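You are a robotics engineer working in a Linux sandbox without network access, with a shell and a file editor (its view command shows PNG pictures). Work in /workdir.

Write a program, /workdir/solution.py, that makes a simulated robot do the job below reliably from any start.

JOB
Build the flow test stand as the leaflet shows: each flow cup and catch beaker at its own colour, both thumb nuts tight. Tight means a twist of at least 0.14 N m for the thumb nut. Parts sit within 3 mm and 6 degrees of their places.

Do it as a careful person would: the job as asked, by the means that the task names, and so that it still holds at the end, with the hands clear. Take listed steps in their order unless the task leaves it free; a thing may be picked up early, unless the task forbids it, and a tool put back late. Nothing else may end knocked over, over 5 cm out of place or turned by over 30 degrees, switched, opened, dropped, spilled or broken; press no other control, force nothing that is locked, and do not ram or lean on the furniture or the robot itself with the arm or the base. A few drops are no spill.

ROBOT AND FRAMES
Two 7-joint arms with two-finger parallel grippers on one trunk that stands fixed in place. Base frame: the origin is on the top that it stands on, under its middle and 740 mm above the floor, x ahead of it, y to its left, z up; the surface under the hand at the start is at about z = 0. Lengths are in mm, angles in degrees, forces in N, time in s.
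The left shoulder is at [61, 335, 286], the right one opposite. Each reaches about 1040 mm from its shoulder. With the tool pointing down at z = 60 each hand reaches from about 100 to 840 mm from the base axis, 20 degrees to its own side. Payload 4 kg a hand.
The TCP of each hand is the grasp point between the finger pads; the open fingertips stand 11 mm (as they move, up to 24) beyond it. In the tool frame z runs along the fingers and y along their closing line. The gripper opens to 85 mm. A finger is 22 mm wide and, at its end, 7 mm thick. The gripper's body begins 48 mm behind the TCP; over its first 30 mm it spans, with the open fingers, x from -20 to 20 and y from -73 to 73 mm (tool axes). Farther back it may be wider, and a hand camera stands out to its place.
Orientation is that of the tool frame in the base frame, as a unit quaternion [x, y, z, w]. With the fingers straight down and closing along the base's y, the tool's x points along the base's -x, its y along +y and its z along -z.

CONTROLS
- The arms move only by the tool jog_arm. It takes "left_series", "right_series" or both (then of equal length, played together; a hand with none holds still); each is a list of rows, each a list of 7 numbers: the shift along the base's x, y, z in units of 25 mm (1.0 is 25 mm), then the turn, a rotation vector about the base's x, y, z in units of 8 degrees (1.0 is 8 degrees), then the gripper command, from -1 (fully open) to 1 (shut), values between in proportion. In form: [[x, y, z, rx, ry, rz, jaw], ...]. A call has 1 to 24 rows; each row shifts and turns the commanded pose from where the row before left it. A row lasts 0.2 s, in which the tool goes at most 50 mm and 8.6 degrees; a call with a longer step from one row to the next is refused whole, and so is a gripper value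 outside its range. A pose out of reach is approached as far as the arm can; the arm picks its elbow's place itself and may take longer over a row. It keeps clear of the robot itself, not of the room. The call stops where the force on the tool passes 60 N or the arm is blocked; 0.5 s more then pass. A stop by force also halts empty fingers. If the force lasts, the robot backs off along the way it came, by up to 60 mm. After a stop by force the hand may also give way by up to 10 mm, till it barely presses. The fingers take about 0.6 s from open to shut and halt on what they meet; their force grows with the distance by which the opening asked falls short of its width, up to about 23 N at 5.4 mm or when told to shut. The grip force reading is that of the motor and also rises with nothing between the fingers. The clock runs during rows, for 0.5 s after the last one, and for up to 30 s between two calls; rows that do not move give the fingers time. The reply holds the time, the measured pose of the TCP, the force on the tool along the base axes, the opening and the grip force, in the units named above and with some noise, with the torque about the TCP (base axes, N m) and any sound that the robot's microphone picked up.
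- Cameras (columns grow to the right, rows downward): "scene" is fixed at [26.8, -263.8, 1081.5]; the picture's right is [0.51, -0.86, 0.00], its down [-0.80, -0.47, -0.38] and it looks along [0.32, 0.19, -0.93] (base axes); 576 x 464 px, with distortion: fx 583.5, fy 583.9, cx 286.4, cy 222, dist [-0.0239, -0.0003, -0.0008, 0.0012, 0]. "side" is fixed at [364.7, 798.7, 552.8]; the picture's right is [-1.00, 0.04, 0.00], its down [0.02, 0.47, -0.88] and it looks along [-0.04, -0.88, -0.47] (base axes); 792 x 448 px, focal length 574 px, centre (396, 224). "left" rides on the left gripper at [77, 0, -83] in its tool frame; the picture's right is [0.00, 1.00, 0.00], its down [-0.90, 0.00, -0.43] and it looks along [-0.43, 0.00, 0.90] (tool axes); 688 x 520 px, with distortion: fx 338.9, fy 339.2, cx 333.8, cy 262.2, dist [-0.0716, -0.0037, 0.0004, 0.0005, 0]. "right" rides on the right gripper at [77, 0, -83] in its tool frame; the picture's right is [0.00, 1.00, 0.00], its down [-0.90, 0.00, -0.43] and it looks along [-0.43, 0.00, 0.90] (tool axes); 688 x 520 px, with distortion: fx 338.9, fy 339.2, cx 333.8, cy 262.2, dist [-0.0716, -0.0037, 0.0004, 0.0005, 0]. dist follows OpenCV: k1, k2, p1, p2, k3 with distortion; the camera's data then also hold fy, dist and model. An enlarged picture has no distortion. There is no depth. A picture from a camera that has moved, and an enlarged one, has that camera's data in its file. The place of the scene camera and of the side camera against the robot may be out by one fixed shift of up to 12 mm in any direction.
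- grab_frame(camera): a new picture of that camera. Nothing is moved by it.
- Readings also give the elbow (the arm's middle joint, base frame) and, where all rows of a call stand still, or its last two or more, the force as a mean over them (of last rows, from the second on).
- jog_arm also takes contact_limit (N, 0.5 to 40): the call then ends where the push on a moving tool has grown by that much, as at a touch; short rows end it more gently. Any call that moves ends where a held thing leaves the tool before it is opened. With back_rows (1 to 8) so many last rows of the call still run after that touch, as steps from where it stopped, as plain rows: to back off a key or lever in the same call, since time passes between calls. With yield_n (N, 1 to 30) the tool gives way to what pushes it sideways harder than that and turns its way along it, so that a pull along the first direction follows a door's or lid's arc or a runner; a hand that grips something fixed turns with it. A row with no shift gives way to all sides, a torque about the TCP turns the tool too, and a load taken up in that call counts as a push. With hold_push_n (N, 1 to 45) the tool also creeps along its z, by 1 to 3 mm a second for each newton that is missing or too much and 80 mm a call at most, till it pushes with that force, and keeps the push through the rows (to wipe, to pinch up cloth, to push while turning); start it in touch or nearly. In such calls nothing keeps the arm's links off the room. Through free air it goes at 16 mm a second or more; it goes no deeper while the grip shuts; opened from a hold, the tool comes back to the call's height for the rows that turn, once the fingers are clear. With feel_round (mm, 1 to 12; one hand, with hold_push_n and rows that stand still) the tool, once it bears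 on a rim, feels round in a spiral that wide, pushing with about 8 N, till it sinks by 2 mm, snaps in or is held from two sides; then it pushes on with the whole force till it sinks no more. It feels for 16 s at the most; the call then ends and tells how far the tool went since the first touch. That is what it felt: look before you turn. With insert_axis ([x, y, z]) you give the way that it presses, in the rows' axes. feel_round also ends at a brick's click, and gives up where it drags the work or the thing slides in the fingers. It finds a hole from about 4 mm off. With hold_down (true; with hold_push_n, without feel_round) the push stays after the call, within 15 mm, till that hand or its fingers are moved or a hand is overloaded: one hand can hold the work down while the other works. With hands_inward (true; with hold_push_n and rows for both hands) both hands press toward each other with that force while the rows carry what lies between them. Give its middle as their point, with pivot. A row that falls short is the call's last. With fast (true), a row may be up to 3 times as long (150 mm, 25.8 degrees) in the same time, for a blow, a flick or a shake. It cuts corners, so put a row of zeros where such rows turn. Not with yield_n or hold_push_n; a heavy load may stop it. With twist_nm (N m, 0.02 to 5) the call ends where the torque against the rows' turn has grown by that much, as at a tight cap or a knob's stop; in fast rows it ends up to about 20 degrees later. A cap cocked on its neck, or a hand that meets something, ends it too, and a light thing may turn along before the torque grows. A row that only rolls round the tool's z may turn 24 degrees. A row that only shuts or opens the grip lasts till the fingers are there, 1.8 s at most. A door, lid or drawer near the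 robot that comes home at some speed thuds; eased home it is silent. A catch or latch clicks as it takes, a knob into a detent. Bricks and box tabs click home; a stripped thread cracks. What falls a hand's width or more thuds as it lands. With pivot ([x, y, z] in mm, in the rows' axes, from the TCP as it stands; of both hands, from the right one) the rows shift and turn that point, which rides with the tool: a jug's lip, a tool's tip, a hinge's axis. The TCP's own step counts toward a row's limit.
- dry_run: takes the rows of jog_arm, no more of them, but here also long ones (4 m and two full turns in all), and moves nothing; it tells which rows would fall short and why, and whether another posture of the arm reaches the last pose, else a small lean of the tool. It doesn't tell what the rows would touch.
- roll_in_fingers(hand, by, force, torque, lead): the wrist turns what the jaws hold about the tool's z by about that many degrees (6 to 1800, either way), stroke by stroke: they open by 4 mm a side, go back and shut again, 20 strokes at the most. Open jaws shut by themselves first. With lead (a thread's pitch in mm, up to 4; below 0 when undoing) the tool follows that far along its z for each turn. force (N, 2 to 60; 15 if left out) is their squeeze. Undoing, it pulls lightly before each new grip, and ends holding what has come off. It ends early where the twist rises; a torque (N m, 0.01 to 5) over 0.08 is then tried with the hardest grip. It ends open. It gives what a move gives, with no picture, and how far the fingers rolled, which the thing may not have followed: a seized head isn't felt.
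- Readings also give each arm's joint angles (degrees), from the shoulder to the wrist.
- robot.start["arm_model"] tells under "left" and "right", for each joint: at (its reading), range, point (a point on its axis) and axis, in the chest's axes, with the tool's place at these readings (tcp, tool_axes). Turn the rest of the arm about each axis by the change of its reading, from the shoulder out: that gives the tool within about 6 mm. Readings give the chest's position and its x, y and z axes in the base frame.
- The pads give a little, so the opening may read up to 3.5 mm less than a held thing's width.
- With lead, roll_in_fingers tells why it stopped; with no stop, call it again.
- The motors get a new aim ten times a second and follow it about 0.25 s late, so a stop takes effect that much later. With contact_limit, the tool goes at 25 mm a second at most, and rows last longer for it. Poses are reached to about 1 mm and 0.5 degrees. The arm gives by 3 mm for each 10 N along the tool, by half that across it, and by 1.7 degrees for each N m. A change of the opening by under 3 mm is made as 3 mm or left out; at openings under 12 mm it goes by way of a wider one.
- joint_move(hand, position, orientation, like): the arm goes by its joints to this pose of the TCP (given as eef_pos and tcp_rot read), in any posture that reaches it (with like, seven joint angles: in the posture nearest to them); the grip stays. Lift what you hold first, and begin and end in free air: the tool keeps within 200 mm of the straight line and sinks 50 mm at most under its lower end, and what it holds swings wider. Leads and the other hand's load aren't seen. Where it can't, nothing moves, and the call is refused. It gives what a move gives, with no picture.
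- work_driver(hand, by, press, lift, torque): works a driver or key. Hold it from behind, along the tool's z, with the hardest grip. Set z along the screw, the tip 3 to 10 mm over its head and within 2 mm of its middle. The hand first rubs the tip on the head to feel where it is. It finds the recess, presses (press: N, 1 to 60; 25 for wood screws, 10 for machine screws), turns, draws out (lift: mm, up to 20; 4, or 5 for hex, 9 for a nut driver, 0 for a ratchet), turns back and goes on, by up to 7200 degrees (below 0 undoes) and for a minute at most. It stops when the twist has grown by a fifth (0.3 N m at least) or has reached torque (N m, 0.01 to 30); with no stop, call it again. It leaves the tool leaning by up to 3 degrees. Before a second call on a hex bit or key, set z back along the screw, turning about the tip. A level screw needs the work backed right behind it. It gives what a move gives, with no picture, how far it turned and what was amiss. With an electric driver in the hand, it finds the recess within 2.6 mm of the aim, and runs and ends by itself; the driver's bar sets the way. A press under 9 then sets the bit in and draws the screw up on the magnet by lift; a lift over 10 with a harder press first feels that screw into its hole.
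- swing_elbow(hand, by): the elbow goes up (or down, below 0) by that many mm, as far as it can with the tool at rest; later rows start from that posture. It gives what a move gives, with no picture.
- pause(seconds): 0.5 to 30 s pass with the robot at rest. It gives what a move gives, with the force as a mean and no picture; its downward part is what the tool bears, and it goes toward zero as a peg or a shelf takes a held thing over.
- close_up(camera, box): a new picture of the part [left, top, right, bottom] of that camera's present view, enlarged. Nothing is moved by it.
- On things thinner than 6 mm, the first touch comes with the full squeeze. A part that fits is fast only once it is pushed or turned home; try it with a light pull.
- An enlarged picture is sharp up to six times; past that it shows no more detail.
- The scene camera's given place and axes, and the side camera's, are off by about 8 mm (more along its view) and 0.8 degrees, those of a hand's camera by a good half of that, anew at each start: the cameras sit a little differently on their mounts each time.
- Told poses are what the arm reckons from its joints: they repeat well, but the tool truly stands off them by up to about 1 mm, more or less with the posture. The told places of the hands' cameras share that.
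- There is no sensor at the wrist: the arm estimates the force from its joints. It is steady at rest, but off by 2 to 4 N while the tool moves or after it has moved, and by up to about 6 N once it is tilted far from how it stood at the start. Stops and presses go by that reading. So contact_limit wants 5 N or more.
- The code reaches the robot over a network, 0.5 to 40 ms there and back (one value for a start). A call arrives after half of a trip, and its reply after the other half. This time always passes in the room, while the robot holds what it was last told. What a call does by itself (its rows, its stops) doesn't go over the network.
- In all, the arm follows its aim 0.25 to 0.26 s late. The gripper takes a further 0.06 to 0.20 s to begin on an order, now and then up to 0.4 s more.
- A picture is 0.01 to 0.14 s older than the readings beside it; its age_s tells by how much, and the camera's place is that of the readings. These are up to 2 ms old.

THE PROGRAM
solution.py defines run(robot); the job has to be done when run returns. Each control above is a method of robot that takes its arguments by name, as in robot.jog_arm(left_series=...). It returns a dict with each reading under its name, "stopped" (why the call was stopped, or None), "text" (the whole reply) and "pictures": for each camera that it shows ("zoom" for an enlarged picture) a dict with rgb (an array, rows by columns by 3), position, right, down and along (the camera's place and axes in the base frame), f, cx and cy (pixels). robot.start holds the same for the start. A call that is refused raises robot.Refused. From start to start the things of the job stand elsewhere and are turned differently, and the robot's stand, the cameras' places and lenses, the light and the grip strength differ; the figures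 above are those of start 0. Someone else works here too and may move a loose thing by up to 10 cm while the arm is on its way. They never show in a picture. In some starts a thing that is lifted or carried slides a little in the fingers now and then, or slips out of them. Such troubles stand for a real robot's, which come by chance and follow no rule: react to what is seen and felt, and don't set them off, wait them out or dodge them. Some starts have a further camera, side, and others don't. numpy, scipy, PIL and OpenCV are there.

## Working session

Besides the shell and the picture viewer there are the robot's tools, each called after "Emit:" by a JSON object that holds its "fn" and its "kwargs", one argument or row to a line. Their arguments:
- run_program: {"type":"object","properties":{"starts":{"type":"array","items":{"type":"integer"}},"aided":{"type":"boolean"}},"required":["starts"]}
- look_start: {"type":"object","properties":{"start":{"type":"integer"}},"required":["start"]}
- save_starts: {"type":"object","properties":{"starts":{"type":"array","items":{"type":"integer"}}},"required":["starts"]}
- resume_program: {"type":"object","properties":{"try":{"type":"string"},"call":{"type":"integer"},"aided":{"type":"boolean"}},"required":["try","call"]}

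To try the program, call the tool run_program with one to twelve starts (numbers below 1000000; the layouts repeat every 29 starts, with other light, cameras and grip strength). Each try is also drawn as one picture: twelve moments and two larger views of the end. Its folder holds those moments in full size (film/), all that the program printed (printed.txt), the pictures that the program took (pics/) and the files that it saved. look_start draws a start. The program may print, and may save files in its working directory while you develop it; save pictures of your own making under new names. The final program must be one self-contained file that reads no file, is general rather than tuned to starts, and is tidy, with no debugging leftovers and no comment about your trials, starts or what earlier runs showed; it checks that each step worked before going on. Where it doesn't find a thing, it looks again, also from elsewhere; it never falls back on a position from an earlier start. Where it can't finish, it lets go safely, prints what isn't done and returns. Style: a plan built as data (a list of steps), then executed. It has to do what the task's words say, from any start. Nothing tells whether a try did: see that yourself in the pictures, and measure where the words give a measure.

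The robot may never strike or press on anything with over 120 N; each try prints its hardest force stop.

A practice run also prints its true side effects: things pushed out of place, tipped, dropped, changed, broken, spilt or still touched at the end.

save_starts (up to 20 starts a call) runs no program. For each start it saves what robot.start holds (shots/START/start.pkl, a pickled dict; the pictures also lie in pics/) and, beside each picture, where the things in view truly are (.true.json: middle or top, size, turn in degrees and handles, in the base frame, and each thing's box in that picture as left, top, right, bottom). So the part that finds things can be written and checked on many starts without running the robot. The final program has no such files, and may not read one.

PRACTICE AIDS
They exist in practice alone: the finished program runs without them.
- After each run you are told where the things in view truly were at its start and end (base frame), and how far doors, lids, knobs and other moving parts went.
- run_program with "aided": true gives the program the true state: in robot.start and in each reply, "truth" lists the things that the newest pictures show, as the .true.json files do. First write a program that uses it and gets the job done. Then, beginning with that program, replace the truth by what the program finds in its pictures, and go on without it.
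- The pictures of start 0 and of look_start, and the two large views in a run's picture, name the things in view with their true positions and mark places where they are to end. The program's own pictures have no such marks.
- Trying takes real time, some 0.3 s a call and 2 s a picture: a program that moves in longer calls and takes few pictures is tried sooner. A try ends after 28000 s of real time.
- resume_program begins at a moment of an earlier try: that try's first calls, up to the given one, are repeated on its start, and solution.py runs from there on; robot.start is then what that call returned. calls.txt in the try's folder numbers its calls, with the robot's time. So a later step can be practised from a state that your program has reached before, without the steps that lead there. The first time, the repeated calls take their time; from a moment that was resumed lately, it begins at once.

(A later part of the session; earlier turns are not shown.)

```bash
cd /workdir && cat src/a_*.py src/b_*.py src/c_*.py
```

```text
"""Builds the flow test stand from its loose parts.

Every part and fixture is modelled as a few boxes and turned solids. The same models serve to find
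the parts in the pictures of the hand cameras and to keep the arms clear of everything. PLAN lists
the steps of the leaflet; run() works through it and checks each step before it begins the next.
Lengths are in mm and angles in degrees. A pose is a 4 x 4 matrix in the robot's base frame.
"""
from collections import Counter, namedtuple
from contextlib import suppress
from dataclasses import dataclass
from functools import lru_cache
from itertools import islice, product

import cv2
import numpy as np
from scipy import ndimage
from scipy.optimize import least_squares
from scipy.sparse.csgraph import dijkstra
from scipy.spatial.transform import Rotation


# ---------------------------------------------------------------------------------------------
# Poses and solids
# ---------------------------------------------------------------------------------------------

X, Y, Z = np.eye(3)


def frame(rotation=np.eye(3), position=(0, 0, 0)):
    """Poses from rotations and positions; both broadcast."""
    rotation, position = np.asarray(rotation, float), np.asarray(position, float)
    pose = np.zeros(np.broadcast_shapes(rotation.shape[:-2], position.shape[:-1]) + (4, 4))
    pose[..., :3, :3], pose[..., :3, 3], pose[..., 3, 3] = rotation, position, 1
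    return pose


def shift(offset):
    return frame(position=offset)


def turn(axis, degrees):
    """Poses that turn about a unit axis through the origin; both broadcast."""
    skew = np.cross(np.eye(3), np.asarray(axis, float)[..., None, :])
    angle = np.radians(np.asarray(degrees, float))[..., None, None]
    return frame(np.eye(3) + np.sin(angle) * skew + (1 - np.cos(angle)) * skew @ skew)


def inverse(pose):
    back = np.swapaxes(pose[..., :3, :3], -1, -2)
    return frame(back, -(back @ pose[..., :3, 3:])[..., 0])


def apply(pose, points):
    """Points (n x 3) carried by a pose, or by each pose of a stack."""
    return points @ np.swapaxes(pose[..., :3, :3], -1, -2) + pose[..., None, :3, 3]


def displaced(pose, motion):
    """The pose shifted by motion[:3] and turned about its own origin by the rotation vector motion[3:]."""
    return frame(Rotation.from_rotvec(motion[3:], degrees=True).as_matrix() @ pose[:3, :3], pose[:3, 3] + motion[:3])


def motion_between(start, end):
    """The motion with which displaced() takes one pose to another."""
    turned = Rotation.from_matrix(end[:3, :3] @ start[:3, :3].T).as_rotvec(degrees=True)
    return np.concatenate([end[:3, 3] - start[:3, 3], turned])


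def norm(vectors):
    return np.sqrt(np.einsum("...i,...i->...", vectors, vectors))


def unit(vectors):
    return vectors / np.maximum(norm(vectors), 1e-9)[..., None]


def angle_between(a, b):
    return np.degrees(np.arccos(np.clip(np.sum(unit(a) * unit(b), -1), -1, 1)))


def spread(low, high, step):
    """Evenly spaced values from low to high, at most a step apart."""
    return np.linspace(low, high, int(np.ceil(abs(high - low) / step - 1e-6)) + 1)


def middles(low, high, step):
    """The middles of equal pieces from low to high, each at most a step long."""
    ends = spread(low, high, step)
    return (ends[1:] + ends[:-1]) / 2 if len(ends) > 1 else ends


def grid(*values):
    return np.stack(np.meshgrid(*values, indexing="ij"), -1).reshape(-1, len(values))


def within(columns, corners, margin):
    """The indices of the points, given as three rows of coordinates, that are near the box around the corners."""
    low, high = corners.min(0) - margin, corners.max(0) + margin
    near = np.flatnonzero((columns[1] >= low[1]) & (columns[1] <= high[1]))
    for axis in (0, 2):
        values = columns[axis][near]
        near = near[(values >= low[axis]) & (values <= high[axis])]
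    return near


class Box:
    """A box, given by its ranges in x, y and z."""

    def __init__(self, x, y, z):
        self.low, self.high = np.sort(np.array([x, y, z], float)).T
        self.corners = grid(*zip(self.low, self.high))

    def distance(self, points):
        beyond = np.maximum(self.low - points, points - self.high)
        deepest = np.maximum(np.maximum(beyond[..., 0], beyond[..., 1]), beyond[..., 2])
        return norm(np.maximum(beyond, 0)) + np.minimum(deepest, 0)

    def skin(self, step):
        points = grid(*(spread(low, high, step) for low, high in zip(self.low, self.high)))
        return points[self.distance(points) > -1e-6]

    def spheres(self):
        """Rows of centre and radius that fill the box."""
        radius = min(self.high - self.low) / 2
        centres = grid(*(spread(low + radius, high - radius, 1.5 * radius) for low, high in zip(self.low, self.high)))
        return np.vstack([np.insert(centres, 3, radius, 1), np.insert(self.corners, 3, 0, 1)])

    def outline(self, eye, step):
        """Points on the edges of the faces that look toward the eye, and the edges' directions."""
        points, tangents = [np.empty((0, 3))], [np.empty((0, 3))]
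        for axis in np.flatnonzero(self.high - self.low > 2):
            others = [i for i in range(3) if i != axis]
            for corner in np.unique(self.corners[self.corners[:, axis] == self.low[axis]], axis=0):
                facing = [eye[i] < corner[i] == self.low[i] or eye[i] > corner[i] == self.high[i] for i in others]
                if any(facing):
                    along = middles(0, self.high[axis] - self.low[axis], step)
                    points.append(corner + np.outer(along, np.eye(3)[axis]))
                    tangents.append(np.tile(np.eye(3)[axis], (len(along), 1)))
        return np.vstack(points), np.vstack(tangents)


class Lathe:
    """A solid turned about an upright axis; its section is a polygon of (radius, z), anticlockwise."""

    CELL, BORDER = 0.25, 6

    def __init__(self, section, at=(0, 0)):
        self.section, self.at = np.array(section, float), np.array([*at, 0.0])
        (_, bottom), (radius, top) = self.section.min(0), self.section.max(0)
        self.corners = Box((-radius, radius), (-radius, radius), (bottom, top)).corners + self.at
        self.origin = np.array([0, bottom - self.BORDER])
        self.extent = np.array([radius + self.BORDER, top + self.BORDER]) - self.origin
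        filled = np.zeros(np.rint(self.extent[::-1] / self.CELL).astype(int) + 1, np.uint8)
        cv2.fillPoly(filled, [np.rint((self.section - self.origin) / self.CELL).astype(np.int32)], 1)
        inside = np.maximum(ndimage.distance_transform_edt(filled) - 1, 0)
        self.distances = (ndimage.distance_transform_edt(1 - filled) - inside) * self.CELL

    def distance(self, points):
        radius = np.hypot(points[..., 0] - self.at[0], points[..., 1] - self.at[1])
        height = points[..., 2] - self.origin[1]
        column, row = np.minimum(radius, self.extent[0]), np.clip(height, 0, self.extent[1])
        known = self.distances[(row / self.CELL + 0.5).astype(int), (column / self.CELL + 0.5).astype(int)]
        return known + np.hypot(radius - column, height - row)

    def _points(self, radius, height, angle):
        return np.stack(np.broadcast_arrays(radius * np.cos(angle), radius * np.sin(angle), height), -1) + self.at

    def _sides(self):
        return zip(self.section, np.roll(self.section, -1, 0))

    def skin(self, step):
        rings = [a + (b - a) * share for a, b in self._sides() if max(a[0], b[0]) > 0
                 for share in spread(0, 1, step / max(norm(b - a), 1e-6))[:-1]]
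        return np.vstack([self._points(r, z, middles(0, 2 * np.pi, min(1.6, step / max(r, 1)))) for r, z in rings])

    def outline(self, eye, step):
        """Points on the circular edges and on the silhouette from the eye, and their directions."""
        points, tangents = [np.empty((0, 3))], [np.empty((0, 3))]
        eye = eye - self.at
        for (r0, z0), (r1, z1) in self._sides():
            if r0 > 1:
                angle = middles(0, 2 * np.pi, step / r0)
                points.append(self._points(r0, z0, angle))
                tangents.append(np.stack([-np.sin(angle), np.cos(angle), 0 * angle], -1))
            if z1 - z0 > 2:
                cosine = (r0 + (eye[2] - z0) * (r1 - r0) / (z1 - z0)) / max(np.hypot(eye[0], eye[1]), 1e-6)
                for side in (-1, 1) if abs(cosine) < 0.98 else ():
                    angle = np.arctan2(eye[1], eye[0]) + side * np.arccos(cosine)
                    start, end = self._points(r0, z0, angle), self._points(r1, z1, angle)
                    share = middles(0, 1, step / norm(end - start))
                    points.append(start + np.outer(share, end - start))
                    tangents.append(np.tile(unit(end - start), (len(share), 1)))
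        return np.vstack(points), np.vstack(tangents)


class Balls:
    """A union of spheres."""

    def __init__(self, centres, radii):
        self.centres, self.radii = centres, radii
        self.corners = np.vstack([centres - radii[:, None], centres + radii[:, None]])

    def distance(self, points):
        return np.min([norm(points - centre) - radius for centre, radius in zip(self.centres, self.radii)], 0)


def tube(inner, outer, bottom, top, at=(0, 0)):
    return Lathe([(inner, bottom), (outer, bottom), (outer, top), (inner, top)], at)


def circle(radius, z, at=(0, 0)):
    return Lathe([(radius, z)], at)


class Shape:
    """A union of solids. Its lines are further edges that can be seen on it but take up no room."""

    def __init__(self, *solids, lines=()):
        self.solids, self.lines = solids, tuple(lines)
        corners = np.vstack([solid.corners for solid in solids])
        self.bounds = Box(*zip(corners.min(0), corners.max(0)))

    def distance(self, points, horizon):
        """The distance of each point from the shape where that is under the horizon, else the horizon or more."""
        if len(self.solids) == 1:
            return self.solids[0].distance(points)
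        distances, columns = np.full(len(points), float(horizon)), np.ascontiguousarray(points.T)
        for solid in self.solids:
            near = within(columns, solid.corners, horizon)
            if len(near):
                distances[near] = np.minimum(distances[near], solid.distance(points[near]))
        return distances

    @lru_cache(None)
    def skin(self, step):
        return np.vstack([solid.skin(step) for solid in self.solids])

    def outline(self, eye, step):
        """The edge points that the shape itself does not hide from the eye, and their directions."""
        edges = [part.outline(eye, step) for part in self.solids + self.lines]
        points, tangents = (np.vstack(column) for column in zip(*edges))
        rays = points[:, None] + unit(eye - points)[:, None] * np.arange(1.2, 60, 1.2)[:, None]
        seen = self.distance(rays.reshape(-1, 3), 0).reshape(rays.shape[:2]).min(1) > -0.2
        return points[seen], tangents[seen]


@dataclass(eq=False)
class Thing:
    shape: Shape
    pose: np.ndarray

    @property
    def position(self):
        return self.pose[:3, 3]


def clearance(things, points, radii=0.0, horizon=30.0):
    """How far each point (or sphere) is from the nearest thing, counted up to the horizon."""
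    radii = np.broadcast_to(radii, points.shape[:-1])
    gaps = np.full(radii.shape, float(horizon))
    for group in (radii <= 10, radii > 10):
        if group.any():
            centres, reach = points[group], horizon + radii[group].max()
            columns, distances = np.ascontiguousarray(centres.T), np.full(len(centres), reach)
            low, high = columns.min(1) - reach, columns.max(1) + reach
            for thing in things:
                corners = apply(thing.pose, thing.shape.bounds.corners)
                if (corners.min(0) < high).all() and (corners.max(0) > low).all():
                    near = within(columns, corners, reach)
                    local = apply(inverse(thing.pose), centres[near])
                    distances[near] = np.minimum(distances[near], thing.shape.distance(local, reach))
            gaps[group] = np.minimum(distances - radii[group], horizon)
    return gaps


# ---------------------------------------------------------------------------------------------
# The kit. Places are given in the stand's frame: its origin lies on the table under the middle of
# the four rings, x points to the leaflet and y to the left. A part's frame has z up when built in.
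# ---------------------------------------------------------------------------------------------

BOARD_TOP, BASE_TOP, BRIDGE_TOP = 9.0, 23.0, 123.0
STATIONS = {"purple": 87.0, "green": 29.0, "orange": -29.0, "blue": -87.0}
LEFT, RIGHT = 142.0, -142.0
SLOT_X, SQUARE_X, FRONT_RING_X = 44.8, -48.5, -64.4


def ring(inner, outer, height, at):
    top = BASE_TOP + height
    return Lathe([(inner, BASE_TOP), (outer, BASE_TOP), (outer, top), (inner + 1.8, top), (inner, top - 2.5)], at)


def walls(middle, half, thickness, z):
    """Four walls around a rectangular hollow."""
    (x, y), (a, b) = middle, half
    return ([Box((x + side * a, x + side * (a + thickness)), (y - b - thickness, y + b + thickness), z) for side in (-1, 1)]
            + [Box((x - a - thickness, x + a + thickness), (y + side * b, y + side * (b + thickness)), z) for side in (-1, 1)])


def slot(side):
    z = (BASE_TOP, 38)
    return ([Box((SLOT_X + wall * 1.7, SLOT_X + wall * 6), (side * 70, side * 100.5), z) for wall in (-1, 1)]
            + [Box((SLOT_X - 6, SLOT_X + 6), (side * 100.5, side * 105), z)])


SLAB = Box((-90, 59.3), (-165, 165), (BOARD_TOP, BASE_TOP))
RINGS = {colour: ring(18.1, 22.85, 5, (0, y)) for colour, y in STATIONS.items()}
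SQUARES = {colour: Box((SQUARE_X - 15, SQUARE_X + 15), (y - 15, y + 15), (BASE_TOP, BASE_TOP))
           for colour, y in STATIONS.items()}
BLACK_SEATS = [*(wall for y in (LEFT, RIGHT) for wall in walls((0, y), (20.45, 8.35), 3.9, (BASE_TOP, 38))), *slot(1), *slot(-1),
               *(ring(15.15, 19.75, 6.5, (FRONT_RING_X, y)) for y in (LEFT, RIGHT))]
BASE = Shape(SLAB, *RINGS.values(), *BLACK_SEATS, lines=SQUARES.values())

TABLE = Box((-400, 400), (-600, 600), (-40, 0))
BOARD = Box((-145, 195), (-440, 440), (0, BOARD_TOP))
HOLDER_ROW = (-89, -13, 63, 139)
HOLDERS = [*(tube(19.5, 25.5, BOARD_TOP, 41, (x, 235)) for x in HOLDER_ROW),
           *(tube(5.5, 13, BOARD_TOP, 39, (x, 315)) for x in HOLDER_ROW),
           *(Box((108, 182), (y - 6, y + 6), (BOARD_TOP, 19)) for y in (-115, 115)),
           *(Box((-45, 95), (-390 + side * 2, -390 + side * 9), (BOARD_TOP, 24.5)) for side in (-1, 1)),
           *walls((45, -315), (21, 9), 5, (BOARD_TOP, 22)), *walls((135, -315), (21, 9), 5, (BOARD_TOP, 22))]


def furniture(stand):
    """All that stands fixed around the stand, by name."""
    def fixed(*solids, pose=frame()):
        return Thing(Shape(*solids), stand @ pose)

    return {"table": fixed(TABLE), "board": fixed(BOARD), "base": Thing(BASE, stand), "holders": fixed(*HOLDERS),
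            "leaflet": fixed(Box((0, 5), (-217, 217), (0, 316)), pose=shift((205, 0, 0)) @ turn(Y, 30)),
            "leaflet's foot": fixed(Box((205, 400), (-217, 217), (0, 4))),
            "back wall": fixed(Box((400, 500), (-700, 300), (0, 1500))),
            "sill": fixed(Box((400, 600), (300, 900), (0, 140)), Box((335, 400), (250, 900), (85, 140))),
            "right wall": fixed(Box((-700, 500), (-720, -615), (0, 1500)))}


Band = namedtuple("Band", "low high width spin", defaults=[0])


@dataclass(eq=False)
class Kind:
    """What is known of a kind of part.

    rests: the attitudes in which it may be found, up to a turn about the vertical; it is safe in the first few.
    bands: the stretches of its z axis where it may be gripped, with its width there along the spun y axis.
    entry: how far it is lowered from the mouth of its seat; it is let go when it is still short of home by so much.
    flips: the turns that leave it looking the same; a round part may also spin freely about its axis.
    painted: the solids that show its colour. A mirroring part shows it on its upper face alone.
    """
    name: str
    shape: Shape
    rests: np.ndarray
    safe_rests: int
    bands: list
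    entry: float
    short: float = 0.0
    round: bool = True
    flips: tuple = ()
    painted: Shape = None
    mirrors: bool = False

    @property
    def is_long(self):
        return self.shape.bounds.high.max() > 90


BOX_FLIPS = (turn(Z, 180), turn(X, 180), turn(Y, 180))
BEAKER = Kind("catch beaker", Shape(Lathe([(0, -21), (17, -21), (19.9, 21), (18.4, 21), (15.3, -18), (0, -18)])),
              rests=turn(Y, [0, 86, 22, 45, 180]), safe_rests=2, bands=[Band(-4, 21, 39.5), Band(-21, -4, 36.5)], entry=5)
CUP = Kind("flow cup", Shape(Lathe([(2, -28), (3.2, -28), (3.2, -24), (19, -12), (19, 2), (23.7, 2), (23.7, 5), (19, 5),
                                    (19, 28), (17, 28), (16, 26), (16, -12), (2, -12)])),
           rests=turn(Y, [45, 100, 0, 22, 75, 180]), safe_rests=2, bands=[Band(7, 28, 38), Band(-12, 0, 38)], entry=30)
PLUNGER = Kind("plunger", Shape(Lathe([(0, -37), (2, -37), (5, -33), (5, -29), (3, -29), (3, -7.5), (15.5, -7.5), (15.5, 1),
                                       (3, 1), (3, 19.5), (9, 19.5), (9, 37), (0, 37)])),
               rests=turn(Y, [99, 0, 20, 45, 70, 85, 114, 180]), safe_rests=1,
               bands=[Band(19.5, 37, 18), Band(-7.5, 1, 31)], entry=42,
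               painted=Shape(tube(0, 15.5, -7.5, 1), tube(0, 9, 19.5, 37), tube(0, 4, -37, -29)))
LEG = Kind("leg", Shape(Box((-20, 20), (-8, 8), (-57, 35)), tube(0, 2.75, 35, 57)),
           rests=np.array([frame(), turn(X, 90), turn(Y, 90)]), safe_rests=3,
           bands=[Band(-57, 35, 16), Band(-57, 35, 40, 90)], entry=15,
           round=False, flips=(turn(Z, 180),), painted=Shape(Box((-20, 20), (-8, 8), (-57, 35))), mirrors=True)
BRIDGE = Kind("bridge", Shape(Box((-27, 27), (-158, 158), (-4, 4)),
                              lines=[*(circle(19.65, 4, (0, y)) for y in STATIONS.values()),
                                     *(circle(3.65, 4, (0, y)) for y in (LEFT, RIGHT))]),
              rests=np.array([frame(), shift(10 * Z)]), safe_rests=1, bands=[Band(-4, 4, 54, 90)], entry=22,
              round=False, flips=BOX_FLIPS)
PLATE = Kind("ruled plate", Shape(Box((-1.5, 1.5), (-99.5, 99.5), (-35, 35))),
             rests=turn(Y, [0, 90]), safe_rests=0, bands=[Band(10, 35, 3, 90)], entry=15, round=False, flips=BOX_FLIPS)
NUT = Kind("thumb nut", Shape(Lathe([(3.5, -7.5), (7.7, -7.5), (7.7, -2.6), (13.2, -2.6), (13.2, 7.5), (3.5, 7.5)])),
           rests=turn(Y, [0, 90, 22, 180]), safe_rests=2, bands=[Band(-2.5, 7.5, 26.5)], entry=7, short=7)
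LEVEL = Kind("level", Shape(tube(0, 14.8, -8, 8), lines=[circle(5, 8), circle(3, 8)]),
             rests=turn(Y, [0, 90, 22, 180]), safe_rests=2, bands=[Band(-8, 8, 29.5)], entry=3.5, short=3)
TIMER = Kind("sand timer", Shape(tube(0, 13, -37.5, -28.5), tube(0, 11.8, -28.5, 28.5), tube(0, 13, 28.5, 37.5)),
             rests=turn(Y, [0, 90, 20, 80]), safe_rests=2, bands=[Band(28.5, 37.5, 26), Band(-26, 26, 23.6)], entry=6.5,
             flips=(turn(X, 180),), painted=Shape(tube(0, 13, -37.5, -28.5), tube(0, 13, 28.5, 37.5)))


@dataclass(eq=False)
class Part:
    """A loose part, with the views that show it where it is. Its pose is None while that is not known."""
    kind: Kind
    colour: str
    pose: np.ndarray = None
    last_seen: np.ndarray = None
    views: tuple = ()

    def forget(self):
        self.last_seen, self.pose, self.views = self.position, None, ()

    @property
    def shape(self):
        return self.kind.shape

    @property
    def position(self):
        return self.pose[:3, 3]


# ---------------------------------------------------------------------------------------------
# The robot's body
# ---------------------------------------------------------------------------------------------

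FULL_OPENING = 85.0
JOINT_MARGIN = 7.0
POLE = Thing(Shape(tube(0, 55, 0, 1100), Box((0, 85), (-45, 45), (0, 150)), Box((-200, 700), (-500, 500), (980, 1500))),
             frame())
BEHIND_POLE = Thing(Shape(Box((-900, -50), (-250, 250), (0, 1100))), frame())


def fingertip(opening):
    """How far the fingertips stand beyond the TCP; they swing forward as they close."""
    return 24.3 - 57.15 + np.sqrt(57.15 ** 2 - (opening / 2 - 4.9) ** 2)


@lru_cache(None)
def gripper(opening):
    """The fingers and the palm, in the tool frame."""
    half, tip = opening / 2, fingertip(opening)
    finger = [((-11, 11), (half, half + 7), (tip - 37, tip)),
              ((-8, 8), (half + 7, half + 14), (tip - 45, tip - 6)),
              ((-14, 14), (half, half + 33), (tip - 62, tip - 43)),
              ((-19, 19), (min(half + 18, 50), max(half + 32, 70)), (tip - 95, tip - 52))]
    return Shape(*(Box(x, side * np.array(y), z) for x, y, z in finger for side in (-1, 1)),
                 Box((-20, 20), (-42, 42), (-95, -48)))


@lru_cache(None)
def gripper_spheres(opening):
    """The whole hand with its camera and wrist, as rows of centre and radius in the tool frame."""
    fittings = (Box((62, 100), (-22, 22), (-122, -84)), Box((-56, -30), (-18, 18), (-127, -82)),
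                Box((30, 85), (-45, 45), (-170, -130)))
    wrist = [(0, 0, z, 42) for z in range(-125, -250, -25)]
    return np.vstack([solid.spheres() for solid in gripper(opening).solids + fittings] + wrist)


class Arm:
    """Kinematics of one arm. Postures are rows of seven joint angles."""

    SWIVELS = (0, 20, -20, 45, -45)

    def __init__(self, start, side):
        model = start["arm_model"][side]
        chest = frame(np.transpose(start["chest axes"]), start["chest position"])
        self.limits = np.array(model["range"], float).T
        self.reference = np.array(model["at"], float)
        self.points = apply(chest, np.array(model["point"]))
        self.axes = unit(np.array(model["axis"]) @ chest[:3, :3].T)
        self.tool = chest @ frame(Rotation.from_matrix(np.transpose(model["tool_axes"])).as_matrix(), model["tcp"])
        points, axes, tool = self.forward(np.zeros(7))
        self.signs = np.sign([axes[i, 1 if i % 2 else 2] for i in range(7)])
        self.straight_tool = frame(tool[:3, :3])
        self.shoulder = np.array([*points[0, :2], points[1, 2]])
        self.upper, self.fore, self.wrist = np.diff([points[1, 2], points[3, 2], points[5, 2], tool[2, 3]])
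        self.column = Thing(Shape(tube(0, 56, 0, self.shoulder[2] + 55, self.shoulder[:2])), frame())

    def forward(self, postures):
        """The joints' points and axes, and the tool's pose."""
        turns = turn(self.axes, postures - self.reference)
        turns[..., :3, 3] = self.points - (turns[..., :3, :3] @ self.points[..., None])[..., 0]
        chain, points, axes = np.eye(4), [], []
        for i in range(7):
            chain = chain @ turns[..., i, :, :]
            points.append(chain[..., :3, :3] @ self.points[i] + chain[..., :3, 3])
            axes.append(chain[..., :3, :3] @ self.axes[i])
        return np.stack(points, -2), np.stack(axes, -2), chain @ self.tool

    def follow(self, postures, goals, rounds=6):
        """The postures next to the given ones that reach the goals, as jogging finds them; NaN where none does."""
        postures = np.array(np.broadcast_to(postures, goals.shape[:-2] + (7,)))
        for _ in range(rounds):
            points, axes, tool = self.forward(postures)
            twist = np.cross(tool[..., :3, :3], goals[..., :3, :3], axis=-2).sum(-1) / 2
            error = np.concatenate([(goals - tool)[..., :3, 3] / 300, twist], -1)
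            effect = np.concatenate([np.cross(axes, tool[..., None, :3, 3] - points) / 300, axes], -1)
            system = np.swapaxes(effect, -1, -2) @ effect + 1e-4 * np.eye(6)
            step = np.degrees(effect @ np.linalg.solve(system, error[..., None]))[..., 0]
            postures += step / np.maximum(abs(step).max(-1, keepdims=True) / 20, 1)
        return np.where((norm(error) < 0.01)[..., None], postures, np.nan)

    def rough_postures(self, goals):
        """Elbow-up postures for each goal, over the swivels and both ways of the wrist, good to a few degrees."""
        goals = goals[..., None, :, :]
        span = goals[..., :3, 3] - self.wrist * goals[..., :3, 2] - self.shoulder
        swivel = np.radians(self.SWIVELS)
        with np.errstate(invalid="ignore"):
            elbow = np.arccos((norm(span) ** 2 - self.upper ** 2 - self.fore ** 2) / (2 * self.upper * self.fore))
            ahead, aside = (self.fore * np.sin(elbow) * part(swivel) for part in (np.cos, np.sin))
            radial = np.sqrt(span[..., 0] ** 2 + span[..., 1] ** 2 - aside ** 2)
        lean = np.arctan2(radial, span[..., 2]) - np.arctan2(ahead, self.upper + self.fore * np.cos(elbow))
        heading = np.arctan2(span[..., 1], span[..., 0]) - np.arctan2(aside, radial)
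        arm = np.degrees(np.broadcast_arrays(heading, lean, swivel, elbow))
        forearm = turn(Z, arm[0]) @ turn(Y, arm[1]) @ turn(Z, arm[2]) @ turn(Y, arm[3])
        rest = inverse(forearm) @ goals @ self.straight_tool.T
        wrist = np.degrees([np.arctan2(rest[..., 1, 2], rest[..., 0, 2]), np.arccos(np.clip(rest[..., 2, 2], -1, 1)),
                            np.arctan2(rest[..., 2, 1], -rest[..., 2, 0])])
        flipped = [wrist[0] + 180, -wrist[1], wrist[2] + 180]
        angles = np.concatenate([np.stack([*arm, *way], -1) for way in (wrist, flipped)], -2)
        return (angles * self.signs + 180) % 360 - 180

    def margin(self, postures):
        """How far postures are from the joints' limits and from a stretched elbow or wrist."""
        room = np.minimum(postures - self.limits[0], self.limits[1] - postures).min(-1)
        return np.nan_to_num(np.minimum(room, abs(postures[..., [3, 5]]).min(-1) - 8), nan=-180)

    def link_spheres(self, postures):
        """Centres and radii of spheres along the upper arm, the forearm and the wrist."""
        points, _, tool = self.forward(postures)
        stations = [points[..., 1, :], points[..., 3, :], points[..., 5, :], tool[..., :3, 3] - 250 * tool[..., :3, 2]]
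        links = [(0, np.linspace(0.4, 1, 7), 56), (1, np.linspace(0.12, 1, 8), 52), (2, [0.5, 1], 46)]
        centres = [stations[i] + (stations[i + 1] - stations[i]) * share for i, shares, _ in links for share in shares]
        return np.stack(centres, -2), np.array([radius for _, shares, radius in links for _ in shares], float)
```

```bash
cd /workdir && cat src/d_*.py src/e_*.py
```

```text
# ---------------------------------------------------------------------------------------------
# Pictures
# ---------------------------------------------------------------------------------------------

TINTS = {"purple": (125, 70, 150), "green": (45, 125, 85), "orange": (215, 105, 45), "blue": (60, 125, 180),
         "white": (205, 200, 190), "black": (55, 55, 55), "wood": (190, 160, 110)}


class View:
    """A picture and its camera. The hand that carries the camera tells its place best, and hides part of it."""

    def __init__(self, picture, hand=None):
        self.rgb, self.hand = picture["rgb"], hand
        axes = np.column_stack([picture["right"], picture["down"], picture["along"]])
        self.told = frame(Rotation.from_matrix(axes).as_matrix(), picture["position"])
        if hand:
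            self.told = frame((self.told @ inverse(hand.told_camera))[:3, :3], hand.pose[:3, 3]) @ hand.told_camera
        self.focal = np.array([picture["f"], picture.get("fy", picture["f"])])
        self.centre = np.array([picture["cx"], picture["cy"]]) - 0.5
        self.distortion = picture.get("dist", np.zeros(5))
        self.size = np.array(self.rgb.shape[1::-1])
        self.fingers = hand.fingers() if hand else None
        self.mask = None

    @property
    def pose(self):
        return self.told @ self.hand.mount if self.hand else self.told

    @property
    def eye(self):
        return self.pose[:3, 3]

    @property
    def hidden(self):
        """Which pixels the hand's own fingers cover, as its camera is now known to sit."""
        if self.mask is None or self.mask[0] is not self.hand.mount:
            self.mask = self.hand.mount, self.covered_by([self.fingers], 1.0)
        return self.mask[1]

    def move(self, motion):
        """Takes the picture to have been made from a pose that differs by this much."""
        self.told, self.fingers = motion @ self.told, Thing(self.fingers.shape, motion @ self.fingers.pose)

    def lens(self, local):
        """The pixels of points in the camera's frame; points behind it land far outside the picture."""
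        depth = np.maximum(local[..., 2], 1e-3)
        x, y = local[..., 0] / depth, local[..., 1] / depth
        k1, k2, p1, p2, k3 = (float(k) for k in self.distortion)
        r2 = np.minimum(x * x + y * y, 2.5)
        gain = 1 + r2 * (k1 + r2 * (k2 + r2 * k3)) + 2 * np.clip(p1 * y + p2 * x, -0.1, 0.1)
        return np.stack([x * gain + p2 * r2, y * gain + p1 * r2], -1) * self.focal + self.centre

    def project(self, points):
        return self.lens(apply(inverse(self.pose), points))

    def shows(self, pixels, border=0):
        return ((pixels >= border) & (pixels <= self.size - 1 - border)).all(-1)

    def sample(self, image, pixels):
        """The image's values at a two-dimensional array of pixels."""
        pixels = np.clip(pixels, -9, 9999).astype(np.float32)
        return cv2.remap(image, pixels[..., 0], pixels[..., 1], cv2.INTER_LINEAR, borderMode=cv2.BORDER_REPLICATE)

    def covered_by(self, things, grow=2.0):
        """Which pixels the things cover, each solid grown by so many mm."""
        mask = np.zeros(self.rgb.shape[:2], np.uint8)
        for thing, solid in ((thing, solid) for thing in things for solid in thing.shape.solids):
            local = apply(inverse(self.pose) @ thing.pose, solid.skin(max(np.ptp(solid.corners, axis=0)) / 8))
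            local = local[local[:, 2] > 8]
            if len(local):
                hull = cv2.convexHull(np.clip(self.lens(local), -4000, 4000).astype(np.int32))
                cv2.fillConvexPoly(mask, hull, 1)
                width = 2 * grow * self.focal[0] / max(np.median(local[:, 2]), 40)
                cv2.polylines(mask, [hull], True, 1, int(np.clip(width, 1, 200)))
        return mask.astype(bool)


def match_stand(view, yaws=range(-30, 31, 3)):
    """The stand's pose that best explains a picture, with how well it does (1 at best)."""
    cell = 3.0
    xs, ys = np.arange(-105, 75, cell), np.arange(-180, 180, cell)
    points = grid(xs, ys, [BASE_TOP])
    template = np.tile(TINTS["wood"], (len(points), 1))
    paints = [("white", SLAB), *RINGS.items(), *SQUARES.items(), *(("black", seat) for seat in BLACK_SEATS)]
    for colour, solid in paints:
        template[solid.distance(points) < 0.5] = TINTS[colour]

    def stressed(rgb):
        level = np.log(cv2.GaussianBlur(rgb.astype(np.float32), (0, 0), 1.2) + 20)
        return level - 0.7 * level.mean(-1, keepdims=True)

    template = stressed(template.reshape(len(xs), len(ys), 3))
    us, vs = np.arange(-50, 800, cell), np.arange(-750, 750, cell)
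    best = (0.0, frame())
    for yaw in yaws:
        pixels = view.project(apply(turn(Z, yaw), grid(us, vs, [BASE_TOP]))).reshape(len(us), len(vs), 2)
        top_view = np.where(view.shows(pixels)[..., None], view.sample(view.rgb, pixels), TINTS["wood"])
        top_view = stressed(top_view)
        scores = cv2.matchTemplate(top_view, template, cv2.TM_CCOEFF_NORMED)
        i, j = np.unravel_index(scores.argmax(), scores.shape)
        if scores[i, j] > best[0]:
            best = (float(scores[i, j]), turn(Z, yaw) @ shift((us[i] - xs[0], vs[j] - ys[0], 0)))
    return best


# ---------------------------------------------------------------------------------------------
# Fitting a model's edges to pictures
# ---------------------------------------------------------------------------------------------

Fit = namedtuple("Fit", "pose support edges information")
FREE = (30, 30, 30, 20, 20, 20)
RESTING = (20, 20, 1.5, 2, 2, 20)


def in_sight(eyes, points, things, margin=0.8, skip=3.0):
    """Whether the line from each point to its eye is free of the things, beyond its first few mm."""
    directions, lengths = unit(eyes - points), np.minimum(norm(eyes - points) - 15, 240)
    gone, free = np.full(len(points), skip), np.ones(len(points), bool)
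    for _ in range(30):
        going = np.flatnonzero(free & (gone < lengths))
        if not len(going):
            break
        gaps = clearance(things, points[going] + gone[going, None] * directions[going], 0, 25.0)
        free[going], gone[going] = gaps > margin, gone[going] + gaps + 2.5
    return free


def visible_edges(thing, view, blockers):
    """The thing's edge points and directions, in its own frame, that the view shows."""
    step = max(norm(thing.shape.bounds.high - thing.shape.bounds.low) / 90, 2.0)
    points, tangents = thing.shape.outline(apply(inverse(thing.pose), view.eye[None])[0], step)
    placed = apply(thing.pose, points)
    pixels = view.project(placed)
    seen = view.shows(pixels, 6)
    seen[seen] = ~view.hidden[tuple(pixels[seen, ::-1].astype(int).T)]
    seen[seen] = in_sight(view.eye, placed[seen], [blocker for blocker in blockers if blocker is not thing])
    return points[seen], tangents[seen]


def find_edges(view, points, tangents, reach):
    """Looks across each edge point for an edge in the picture, within reach (mm).

    Returns how far off it lies (mm), the direction in space that this is measured along, the edge's
    contrast and the size of a pixel there.
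    """
    pixels = view.project(points)
    along = unit(view.project(points + 0.3 * tangents) - pixels)
    across = along[:, ::-1] * [1, -1]
    normals = unit(np.cross(tangents, points - view.eye))
    scale = np.sum((view.project(points + normals) - pixels) * across, 1)
    normals, scale = normals * np.sign(scale)[:, None], abs(scale)
    step = np.maximum(reach * scale / 8, 0.7)
    offsets = np.arange(-13, 14) * step[:, None]
    strip = pixels[:, None] + offsets[..., None] * across[:, None]
    slide = (along * np.clip(0.6 * scale, 1, 4)[:, None])[:, None]
    level = np.log(sum(view.sample(view.rgb, strip + side * slide).astype(np.float32) for side in (-1, 0, 1)) + 45)
    slope = norm(level[:, 4:] + 2 * (level[:, 3:-1] - level[:, 1:-3]) - level[:, :-4]) / 4
    before, peak, after = slope[:, :-2], slope[:, 1:-1], slope[:, 2:]
    fraction = np.clip(0.5 * (before - after) / np.minimum(before + after - 2 * peak, -1e-6), -0.5, 0.5)
    misses = (offsets[:, 3:-3] + fraction * step[:, None]) / scale[:, None]
    nearness = np.exp(-(misses / np.maximum(reach, 1.5 / scale)[:, None]) ** 2)
    merit = np.where((peak >= before) & (peak > after), peak / (peak + 0.25) * nearness, 0)
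    best = np.arange(len(points)), merit.argmax(1)
    return misses[best], normals, np.where(merit[best] > 0, peak[best], 0), 1 / scale


def fit(thing, views, blockers=(), doubt=FREE, reaches=(5, 4, 3, 2, 1.3, 0.8), axes=np.eye(3)):
    """The pose near the thing's own at which its edges best meet those in the views.

    doubt says how far off the thing may be in shift and turn along the axes. The support of the result is
    the share of the visible edge points that are found in the pictures.
    """
    basis = np.kron(np.eye(2), axes)
    prior = basis @ np.diag(1 / np.square(doubt)) @ basis.T
    pose, support, count, information = thing.pose, 0.0, 0, prior
    blockers = [blocker for blocker in blockers if blocker is not thing]
    for index, reach in enumerate(reaches):
        if index % 3 == 0:
            outlines = [(view, *visible_edges(Thing(thing.shape, pose), view, blockers)) for view in views]
            outlines = [outline for outline in outlines if len(outline[1]) > 5]
        if not outlines:
            return Fit(pose, 0.0, 0, prior)
        found = [find_edges(view, apply(pose, points), tangents @ pose[:3, :3].T, reach)
                 for view, points, tangents in outlines]
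        misses, normals, contrast, pixel = (np.concatenate(column) for column in zip(*found))
        levers = np.vstack([points for _, points, _ in outlines]) @ pose[:3, :3].T
        effect = np.hstack([normals, np.radians(np.cross(levers, normals))])
        trust = contrast ** 2 / (contrast ** 2 + 0.06 ** 2) / (0.3 + pixel) ** 2
        drift, motion = motion_between(thing.pose, pose), np.zeros(6)
        for _ in range(4):
            left = (misses - effect @ motion) / np.maximum(0.4 * reach, 0.6 * pixel)
            weights = trust / (1 + left ** 2) ** 1.5
            information = prior + effect.T @ (weights[:, None] * effect)
            motion = np.linalg.solve(information, effect.T @ (weights * misses) - prior @ drift)
        pose = displaced(pose, motion)
        left = (misses - effect @ motion) / (0.5 + 0.7 * pixel)
        support, count = np.mean(np.clip(contrast / 0.1 - 0.4, 0, 1) * np.exp(-left ** 4)), len(misses)
    return Fit(pose, float(support), count, information)


def calibrate(hand, stand, turned, others=(), blockers=()):
    """Finds how a hand's camera truly sits. Returns the stand's pose and the least support of the turned views.

    The turned views show the base from one posture with only the wrist turned, so they share the arm's error.
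    """
    yaw = np.degrees(np.arctan2(stand[1, 0], stand[0, 0]))
    views = [*turned, *others]
    slacks = [(0.15, 0.02)] * len(turned) + [(0.8, 0.06)] * len(others)
    guesses = [stand] * len(views) if others else [match_stand(view, yaw + np.arange(-3, 4, 1.5))[1] for view in views]
    for reaches in ((6, 5, 4, 3, 2, 1.3), (2, 1.3, 0.8, 0.8)):
        fits = [fit(Thing(BASE, guess), [view], blockers, (30, 30, 10, 1, 1, 5), reaches)
                for view, guess in zip(views, guesses)]
        sightings = []
        for view, result, slack in zip(views, fits, slacks):
            if result.edges > 150 and result.support > 0.45:
                spreading = np.linalg.inv(result.information) + np.diag(np.repeat(slack, 3) ** 2)
                sightings.append((view, inverse(view.pose) @ result.pose, np.linalg.cholesky(np.linalg.inv(spreading)).T))

        def poses(unknowns):
            return displaced(frame(), unknowns[:6]), displaced(stand, np.insert(unknowns[6:], 2, [0, 0, 0]))

        def misses(unknowns):
            mount, base = poses(unknowns)
            return np.concatenate([unknowns[:6] / [10, 10, 10, 1, 1, 1]] + [
                weight @ motion_between(base, view.told @ mount @ sight) for view, sight, weight in sightings])

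        hand.mount, stand = poses(least_squares(misses, np.zeros(9), loss="soft_l1").x)
        guesses = [stand] * len(views)
    return stand, min(result.support for result in fits[:len(turned)])
```

```bash
cd /workdir && cat src/f_*.py
```

```text
# ---------------------------------------------------------------------------------------------
# Finding parts: the views vote on where in space each colour is, and edge fits test the best places
# ---------------------------------------------------------------------------------------------

# The hue and its half width (degrees) and the least strength of each colour, in the plane of log(R/G) and log(G/B).
HUES = {"green": (160, 24, 0.3), "blue": (205, 21, 0.22), "purple": (305, 27, 0.25), "red": (10, 17, 0.5),
        "orange": (41, 13, 0.68), "brass": (74, 9, 0.55), "lime": (95, 12, 0.5)}
BOARD_CHROMA, TABLE_CHROMA = (0.16, 0.29), (0.27, 0.42)
VOXEL = 4.0

Sighting = namedtuple("Sighting", "score kind colour fit views")


def ground(points):
    """The height of the table, the board or the base under points of the stand's frame."""
    return np.max([np.where((abs(points - box.corners.mean(0)) < (box.high - box.low) / 2)[..., :2].all(-1), box.high[2], 0)
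                   for box in (BOARD, SLAB)], 0)


def colour_maps(view, stand, colours):
    """For each colour, how surely each pixel has it, after balancing the picture on the wood."""
    level = np.log(cv2.GaussianBlur(view.rgb, (0, 0), 0.8).astype(np.float32) + 6)
    chroma = level[..., :2] - level[..., 1:]
    wood = grid(spread(-300, 200, 12), spread(-560, 560, 12), [0.0])
    wood[:, 2] = ground(wood)
    pixels = view.project(apply(stand, wood))
    seen = view.shows(pixels) & (wood[:, 2] < BASE_TOP)
    seen[seen] = ~view.hidden[tuple(pixels[seen, ::-1].astype(int).T)]
    if seen.sum() > 30:
        expected = np.where(wood[seen, 2:] > 0, BOARD_CHROMA, TABLE_CHROMA)
        chroma -= np.median(chroma[tuple(pixels[seen, ::-1].astype(int).T)] - expected, 0).clip(-0.2, 0.2)
    strength, hue = cv2.cartToPolar(chroma[..., 0], chroma[..., 1], angleInDegrees=True)

    def sureness(colour):
        if colour == "grey":
            return np.clip((0.27 - strength) / 0.1, 0, 1)
        middle, width, least = HUES[colour]
        return (np.clip((width - abs((hue - middle + 180) % 360 - 180)) / 4 + 0.5, 0, 1)
                * np.clip((strength - least) / 0.15 + 0.5, 0, 1))

    return [sureness(colour) for colour in colours]


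class Votes:
    """For each colour, the share of the views that see it at each point above a patch of the table."""

    def __init__(self, views, stand, fixed, known, colours, area):
        self.stand, self.colours = stand, list(colours)
        (x0, y0), (x1, y1) = area
        self.floor = grid(np.arange(x0, x1, VOXEL), np.arange(y0, y1, VOXEL), [0.0])
        self.floor[:, 2] = ground(self.floor)
        self.size = (len(np.arange(x0, x1, VOXEL)), len(np.arange(y0, y1, VOXEL)))
        heights = np.arange(0, 120, VOXEL)
        totals = np.zeros((len(heights), *self.size, len(self.colours) + 2), np.uint16)
        for view in views:
            free = ~(view.hidden | view.covered_by([fixed["leaflet"], fixed["sill"], *known]))
            wooden = free & view.covered_by([fixed["table"]], 0) & ~view.covered_by([fixed["base"], fixed["leaflet's foot"]])
            layers = [image * (wooden if colour == "grey" else free)
                      for colour, image in zip(self.colours, colour_maps(view, stand, self.colours))]
            image = (np.dstack(layers + [free, wooden]) * np.float32(255)).astype(np.uint8)
            to_camera = inverse(view.pose) @ stand
            eye = inverse(to_camera)[:3, 3]
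            local = apply(to_camera, self.floor).astype(np.float32).reshape(*self.size, 3)
            steep = (norm((self.floor - eye)[:, :2]) < 1.25 * eye[2]).reshape(*self.size, 1)
            for total, height in zip(totals, heights):
                pixels = np.where(steep, view.lens(local + np.float32(height * to_camera[:3, 2])).clip(-9, 9999), -9)
                total += cv2.remap(image, pixels.astype(np.float32), None, cv2.INTER_NEAREST)
        self.totals = totals

    def volume(self, colour):
        voters = self.totals[..., -1 if colour == "grey" else -2]
        return self.totals[..., self.colours.index(colour)] / (voters + np.float32(200))

    def candidates(self, kind, colour, most):
        """The poses at which a part best fills the colour's volume, with nothing of that colour beside it."""
        border = int(norm(kind.shape.bounds.high) / VOXEL) + 12
        volume = np.pad(self.volume(colour), ((0, 0), (border, border), (border, border)))
        reach = int(np.clip(kind.shape.bounds.high[2] / VOXEL, 1, 7))
        likely = ndimage.maximum_filter(ndimage.uniform_filter(volume[1:].max(0), 3), 2 * reach + 1) > 0.4
        cells = np.argwhere(likely[border:-border, border:-border])
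        if not len(cells):
            return []
        strides, flat = np.array([volume.shape[2], 1, volume[0].size]), volume.ravel()
        origins = (cells + border) @ strides[:2]
        places, scores = self.floor[cells @ (self.size[1], 1)], []
        for rest in range(len(kind.rests)):
            scores.append(np.array([flat[origins[:, None] + filled @ strides].mean(1)
                                    - flat[origins[:, None] + empty @ strides].mean(1)
                                    for _, filled, empty in resting_poses(kind, rest)]))
        best, found = np.max([score.max(0) for score in scores], 0), []
        for _ in range(most):
            if best.max() < 0.2:
                break
            close = norm(places - places[best.argmax()]) < 10 + 0.6 * kind.shape.bounds.high.max()
            for rest, score in enumerate(scores):
                index, cell = np.unravel_index((score * close).argmax(), score.shape)
                if score[index, cell] > 0.6 * best.max():
                    pose = self.stand @ shift(places[cell]) @ resting_poses(kind, rest)[index][0]
                    found.append((float(score[index, cell]), pose))
            best[close] = 0
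        return found


def set_down(kind, rest):
    """The pose of a part that rests on the plane z = 0 with its middle over the origin."""
    return shift(-apply(frame(kind.rests[rest, :3, :3]), kind.shape.skin(3))[:, 2].min() * Z) @ kind.rests[rest]


@lru_cache(None)
def resting_poses(kind, rest):
    """For each heading of a part that rests over the origin: its pose, voxels that it colours and voxels beside it."""
    step = np.clip(np.degrees(7 / kind.shape.bounds.high.max()), 3, 30)
    poses = []
    for pose in turn(Z, spread(0, 360, step)) @ set_down(kind, rest):
        if all(unlikeness(kind, pose, other) > step / 2 for other in poses):
            poses.append(pose)
    return [(pose, *probes(apply(pose, core(kind.painted or kind.shape, 3)), kind.mirrors)) for pose in poses]


def probes(points, only_top):
    """A sample of the voxels that points lie in, and of voxels beside them."""
    filled = np.rint(points[points[:, 2] > points[:, 2].max() - (1 if only_top else 999)] / VOXEL).astype(int)
    roof = np.full((100, 100), -1)
    np.maximum.at(roof, tuple((filled[:, :2] + 50).T), filled[:, 2])
    apart, nearest = ndimage.distance_transform_edt(roof < 0, return_indices=True)
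    beside = (apart > 2.2) & (apart < 3.3)
    empty = np.column_stack([np.argwhere(beside) - 50, roof[tuple(nearest[:, beside])]])
    return [voxels[np.random.default_rng(0).permutation(len(voxels))[:count]] for voxels, count in ((filled, 130), (empty, 50))]


def unlikeness(kind, one, other):
    """By how many degrees two attitudes of a part differ, as far as that shows."""
    axes = [2] if kind.round else [0, 1, 2]
    return min(angle_between(one[:3, axes].T, (other @ flip)[:3, axes].T).max() for flip in (frame(), *kind.flips))


def twin(kind, pose, like):
    """Of the poses in which a part looks as it does in this one, the nearest to another."""
    pose = max((pose @ flip for flip in (frame(), *kind.flips)), key=lambda pose: np.sum((pose * like)[:3, 2 * kind.round:3]))
    if kind.round:
        swing = unit(np.cross(like[:3, 2], pose[:3, 2]) + 1e-6 * like[:3, 0]) * angle_between(like[:3, 2], pose[:3, 2])
        return displaced(like, np.append((pose - like)[:3, 3], swing))
    return pose


def misfit(part, pose):
    """How far the part's farthest point is from where it would be in another pose."""
    skin = part.shape.skin(12)
    return norm(apply(part.pose, skin) - apply(twin(part.kind, pose, part.pose), skin)).max()


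def best_views(views, point, count, blockers):
    """The views that show a point best, preferring those from different sides."""
    def shows(view):
        pixel = view.project(point[None])[0]
        return (view.shows(pixel, 15) and not view.hidden[int(pixel[1]), int(pixel[0])]
                and in_sight(view.eye, point[None], blockers, skip=25.0)[0])

    left, chosen = [view for view in views if shows(view)], []
    while left and len(chosen) < count:
        chosen.append(min(left, key=lambda view: norm(view.eye - point) * (1 + sum(
            np.exp(-(angle_between(view.eye - point, other.eye - point) / 20) ** 2) for other in chosen))))
        left.remove(chosen[-1])
    return chosen


def overlap(one, other):
    """How deep two things run into each other."""
    if norm(one.position - other.position) > norm(one.shape.bounds.high) + norm(other.shape.bounds.high):
        return 0.0
    return max(-convex(a.shape).distance(apply(inverse(a.pose) @ b.pose, core(b.shape, 3)), 0).min()
               for a, b in ((one, other), (other, one)))


@lru_cache(None)
def convex(shape):
    """The shape with its hollows filled."""
    def filled(solid):
        if not isinstance(solid, Lathe):
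            return solid
        outside = solid.section[solid.section[:, 1].argmin():solid.section[:, 1].argmax() + 1]
        return Lathe([(0, outside[0, 1]), *outside, (0, outside[-1, 1])], solid.at[:2])

    return Shape(*map(filled, shape.solids))


@lru_cache(None)
def core(shape, step):
    """Points throughout the shape and its hollows."""
    points = grid(*(middles(low, high, step) for low, high in zip(shape.bounds.low, shape.bounds.high)))
    return points[convex(shape).distance(points, 1) < -1]


def look_alikes(kind, pose):
    """Poses that are easily taken for this one: end for end, slid along a long part, or tipped another way."""
    body = (kind.painted if kind.mirrors else kind.shape).bounds
    middle, size = (body.low + body.high) / 2, body.high - body.low
    others = []
    if unlikeness(kind, frame(), turn(X, 180)) > 90:
        across = min(np.eye(3)[:2], key=lambda axis: abs(pose[2, :3] @ axis))
        others.append(pose @ shift(middle) @ turn(across, 180) @ shift(-middle))
    if not kind.round and abs(pose[2, size.argmax()]) < 0.5:
        others += [start @ shift(slide * np.eye(3)[size.argmax()]) for start in (pose, *others)
                   for slide in (-45, -30, -15, 15, 30, 45)]
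    if kind.round and pose[2, 2] < 0.99 and size.max() < 1.5 * size.min():
        attitudes = [frame(), *(turn(Z, spread(0, 300, 60))[:, None] @ turn(Y, [45, 90])).reshape(-1, 4, 4)]
        others += [shift(pose[:3, 3]) @ attitude for attitude in attitudes]
    return others


def sight(kind, pose, views, blockers):
    """Fits a part that rests near a pose. The support falls where it would float, sink in or stand on its head."""
    result = fit(Thing(kind.shape, pose), views, blockers, (8, 8, 4, 12, 12, 12), (5, 4, 3, 2, 1.3, 1))
    gap = clearance(blockers, apply(result.pose, kind.shape.skin(4))).min()
    odd = 0.04 * np.clip(abs(gap) - 2, 0, 8) + 0.05 * (kind.round and unlikeness(kind, result.pose, frame()) > 125)
    return result._replace(support=result.support - odd if result.edges > 20 * len(views[:2]) else 0.0)


def best_look_alike(kind, result, views, blockers):
    """The best fit among a fit and those of its look-alikes. Of two that fit alike, the one with more edges wins."""
    def merit(result):
        return result.support + 0.15 * np.log(result.edges + 1)

    for _ in range(2):
        best = max([result, *(sight(kind, pose, views, blockers) for pose in look_alikes(kind, result.pose))], key=merit)
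        if merit(best) < merit(result) + 0.01:
            break
        result = best
    return result


def settled(kind, pose, things):
    """The pose made upright if it nearly is, and set down on what it nearly rests on."""
    pose = min((pose @ flip for flip in (frame(), *kind.flips)), key=lambda pose: -round(pose[2, 2], 2))
    if kind.round:
        pose = pose @ turn(Z, np.degrees(np.arctan2(-pose[2, 1], -pose[2, 0])))
    for axis in pose[:3, :3].T[2 if kind.round else 0:]:
        axis = axis * np.sign(axis[2])
        if 0.01 < angle_between(axis, Z) < (6 if kind.round else 2):
            pose = displaced(pose, np.append([0, 0, 0], unit(np.cross(axis, Z)) * angle_between(axis, Z)))
    lifts = np.arange(-3, 3.1, 0.5)
    touching = clearance(things, apply(pose, kind.shape.skin(4)) + lifts[:, None, None] * Z).min(1) < 0
    return shift(lifts[touching.argmin()] * Z) @ pose if touching[0] and not touching[-1] else pose


def find_parts(missing, views, stand, fixed, known, area):
    """Looks for the missing parts in the views and gives a pose to each that is found."""
    wanted = Counter((part.kind, part.colour) for part in missing)
    votes = Votes(views, stand, fixed, known, {colour for _, colour in wanted}, area)
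    blockers, sightings = [*fixed.values(), *known], []
    for (kind, colour), count in wanted.items():
        for fill, pose in votes.candidates(kind, colour, count + 3):
            nearby = best_views(views, pose[:3, 3], 5, [fixed["leaflet"], *known])
            if len(nearby) > 1:
                result = sight(kind, pose, nearby, blockers)
                sightings.append(Sighting(result.support + 0.5 * fill, kind, colour, result, nearby))
    found = []
    for score, kind, colour, result, nearby in sorted(sightings, key=lambda sighting: -sighting.score):
        takers = [part for part in missing if (part.kind, part.colour) == (kind, colour) and part.pose is None]
        if takers and score > 0.4 and all(overlap(Thing(kind.shape, result.pose), other) < 3 for other in found):
            best = best_look_alike(kind, result, nearby, blockers)
            if score - result.support + best.support > 0.6:
                takers[0].pose, takers[0].views = settled(kind, best.pose, blockers), nearby
                takers[0].score = score - result.support + best.support
                found.append(takers[0])
    return sightings
```

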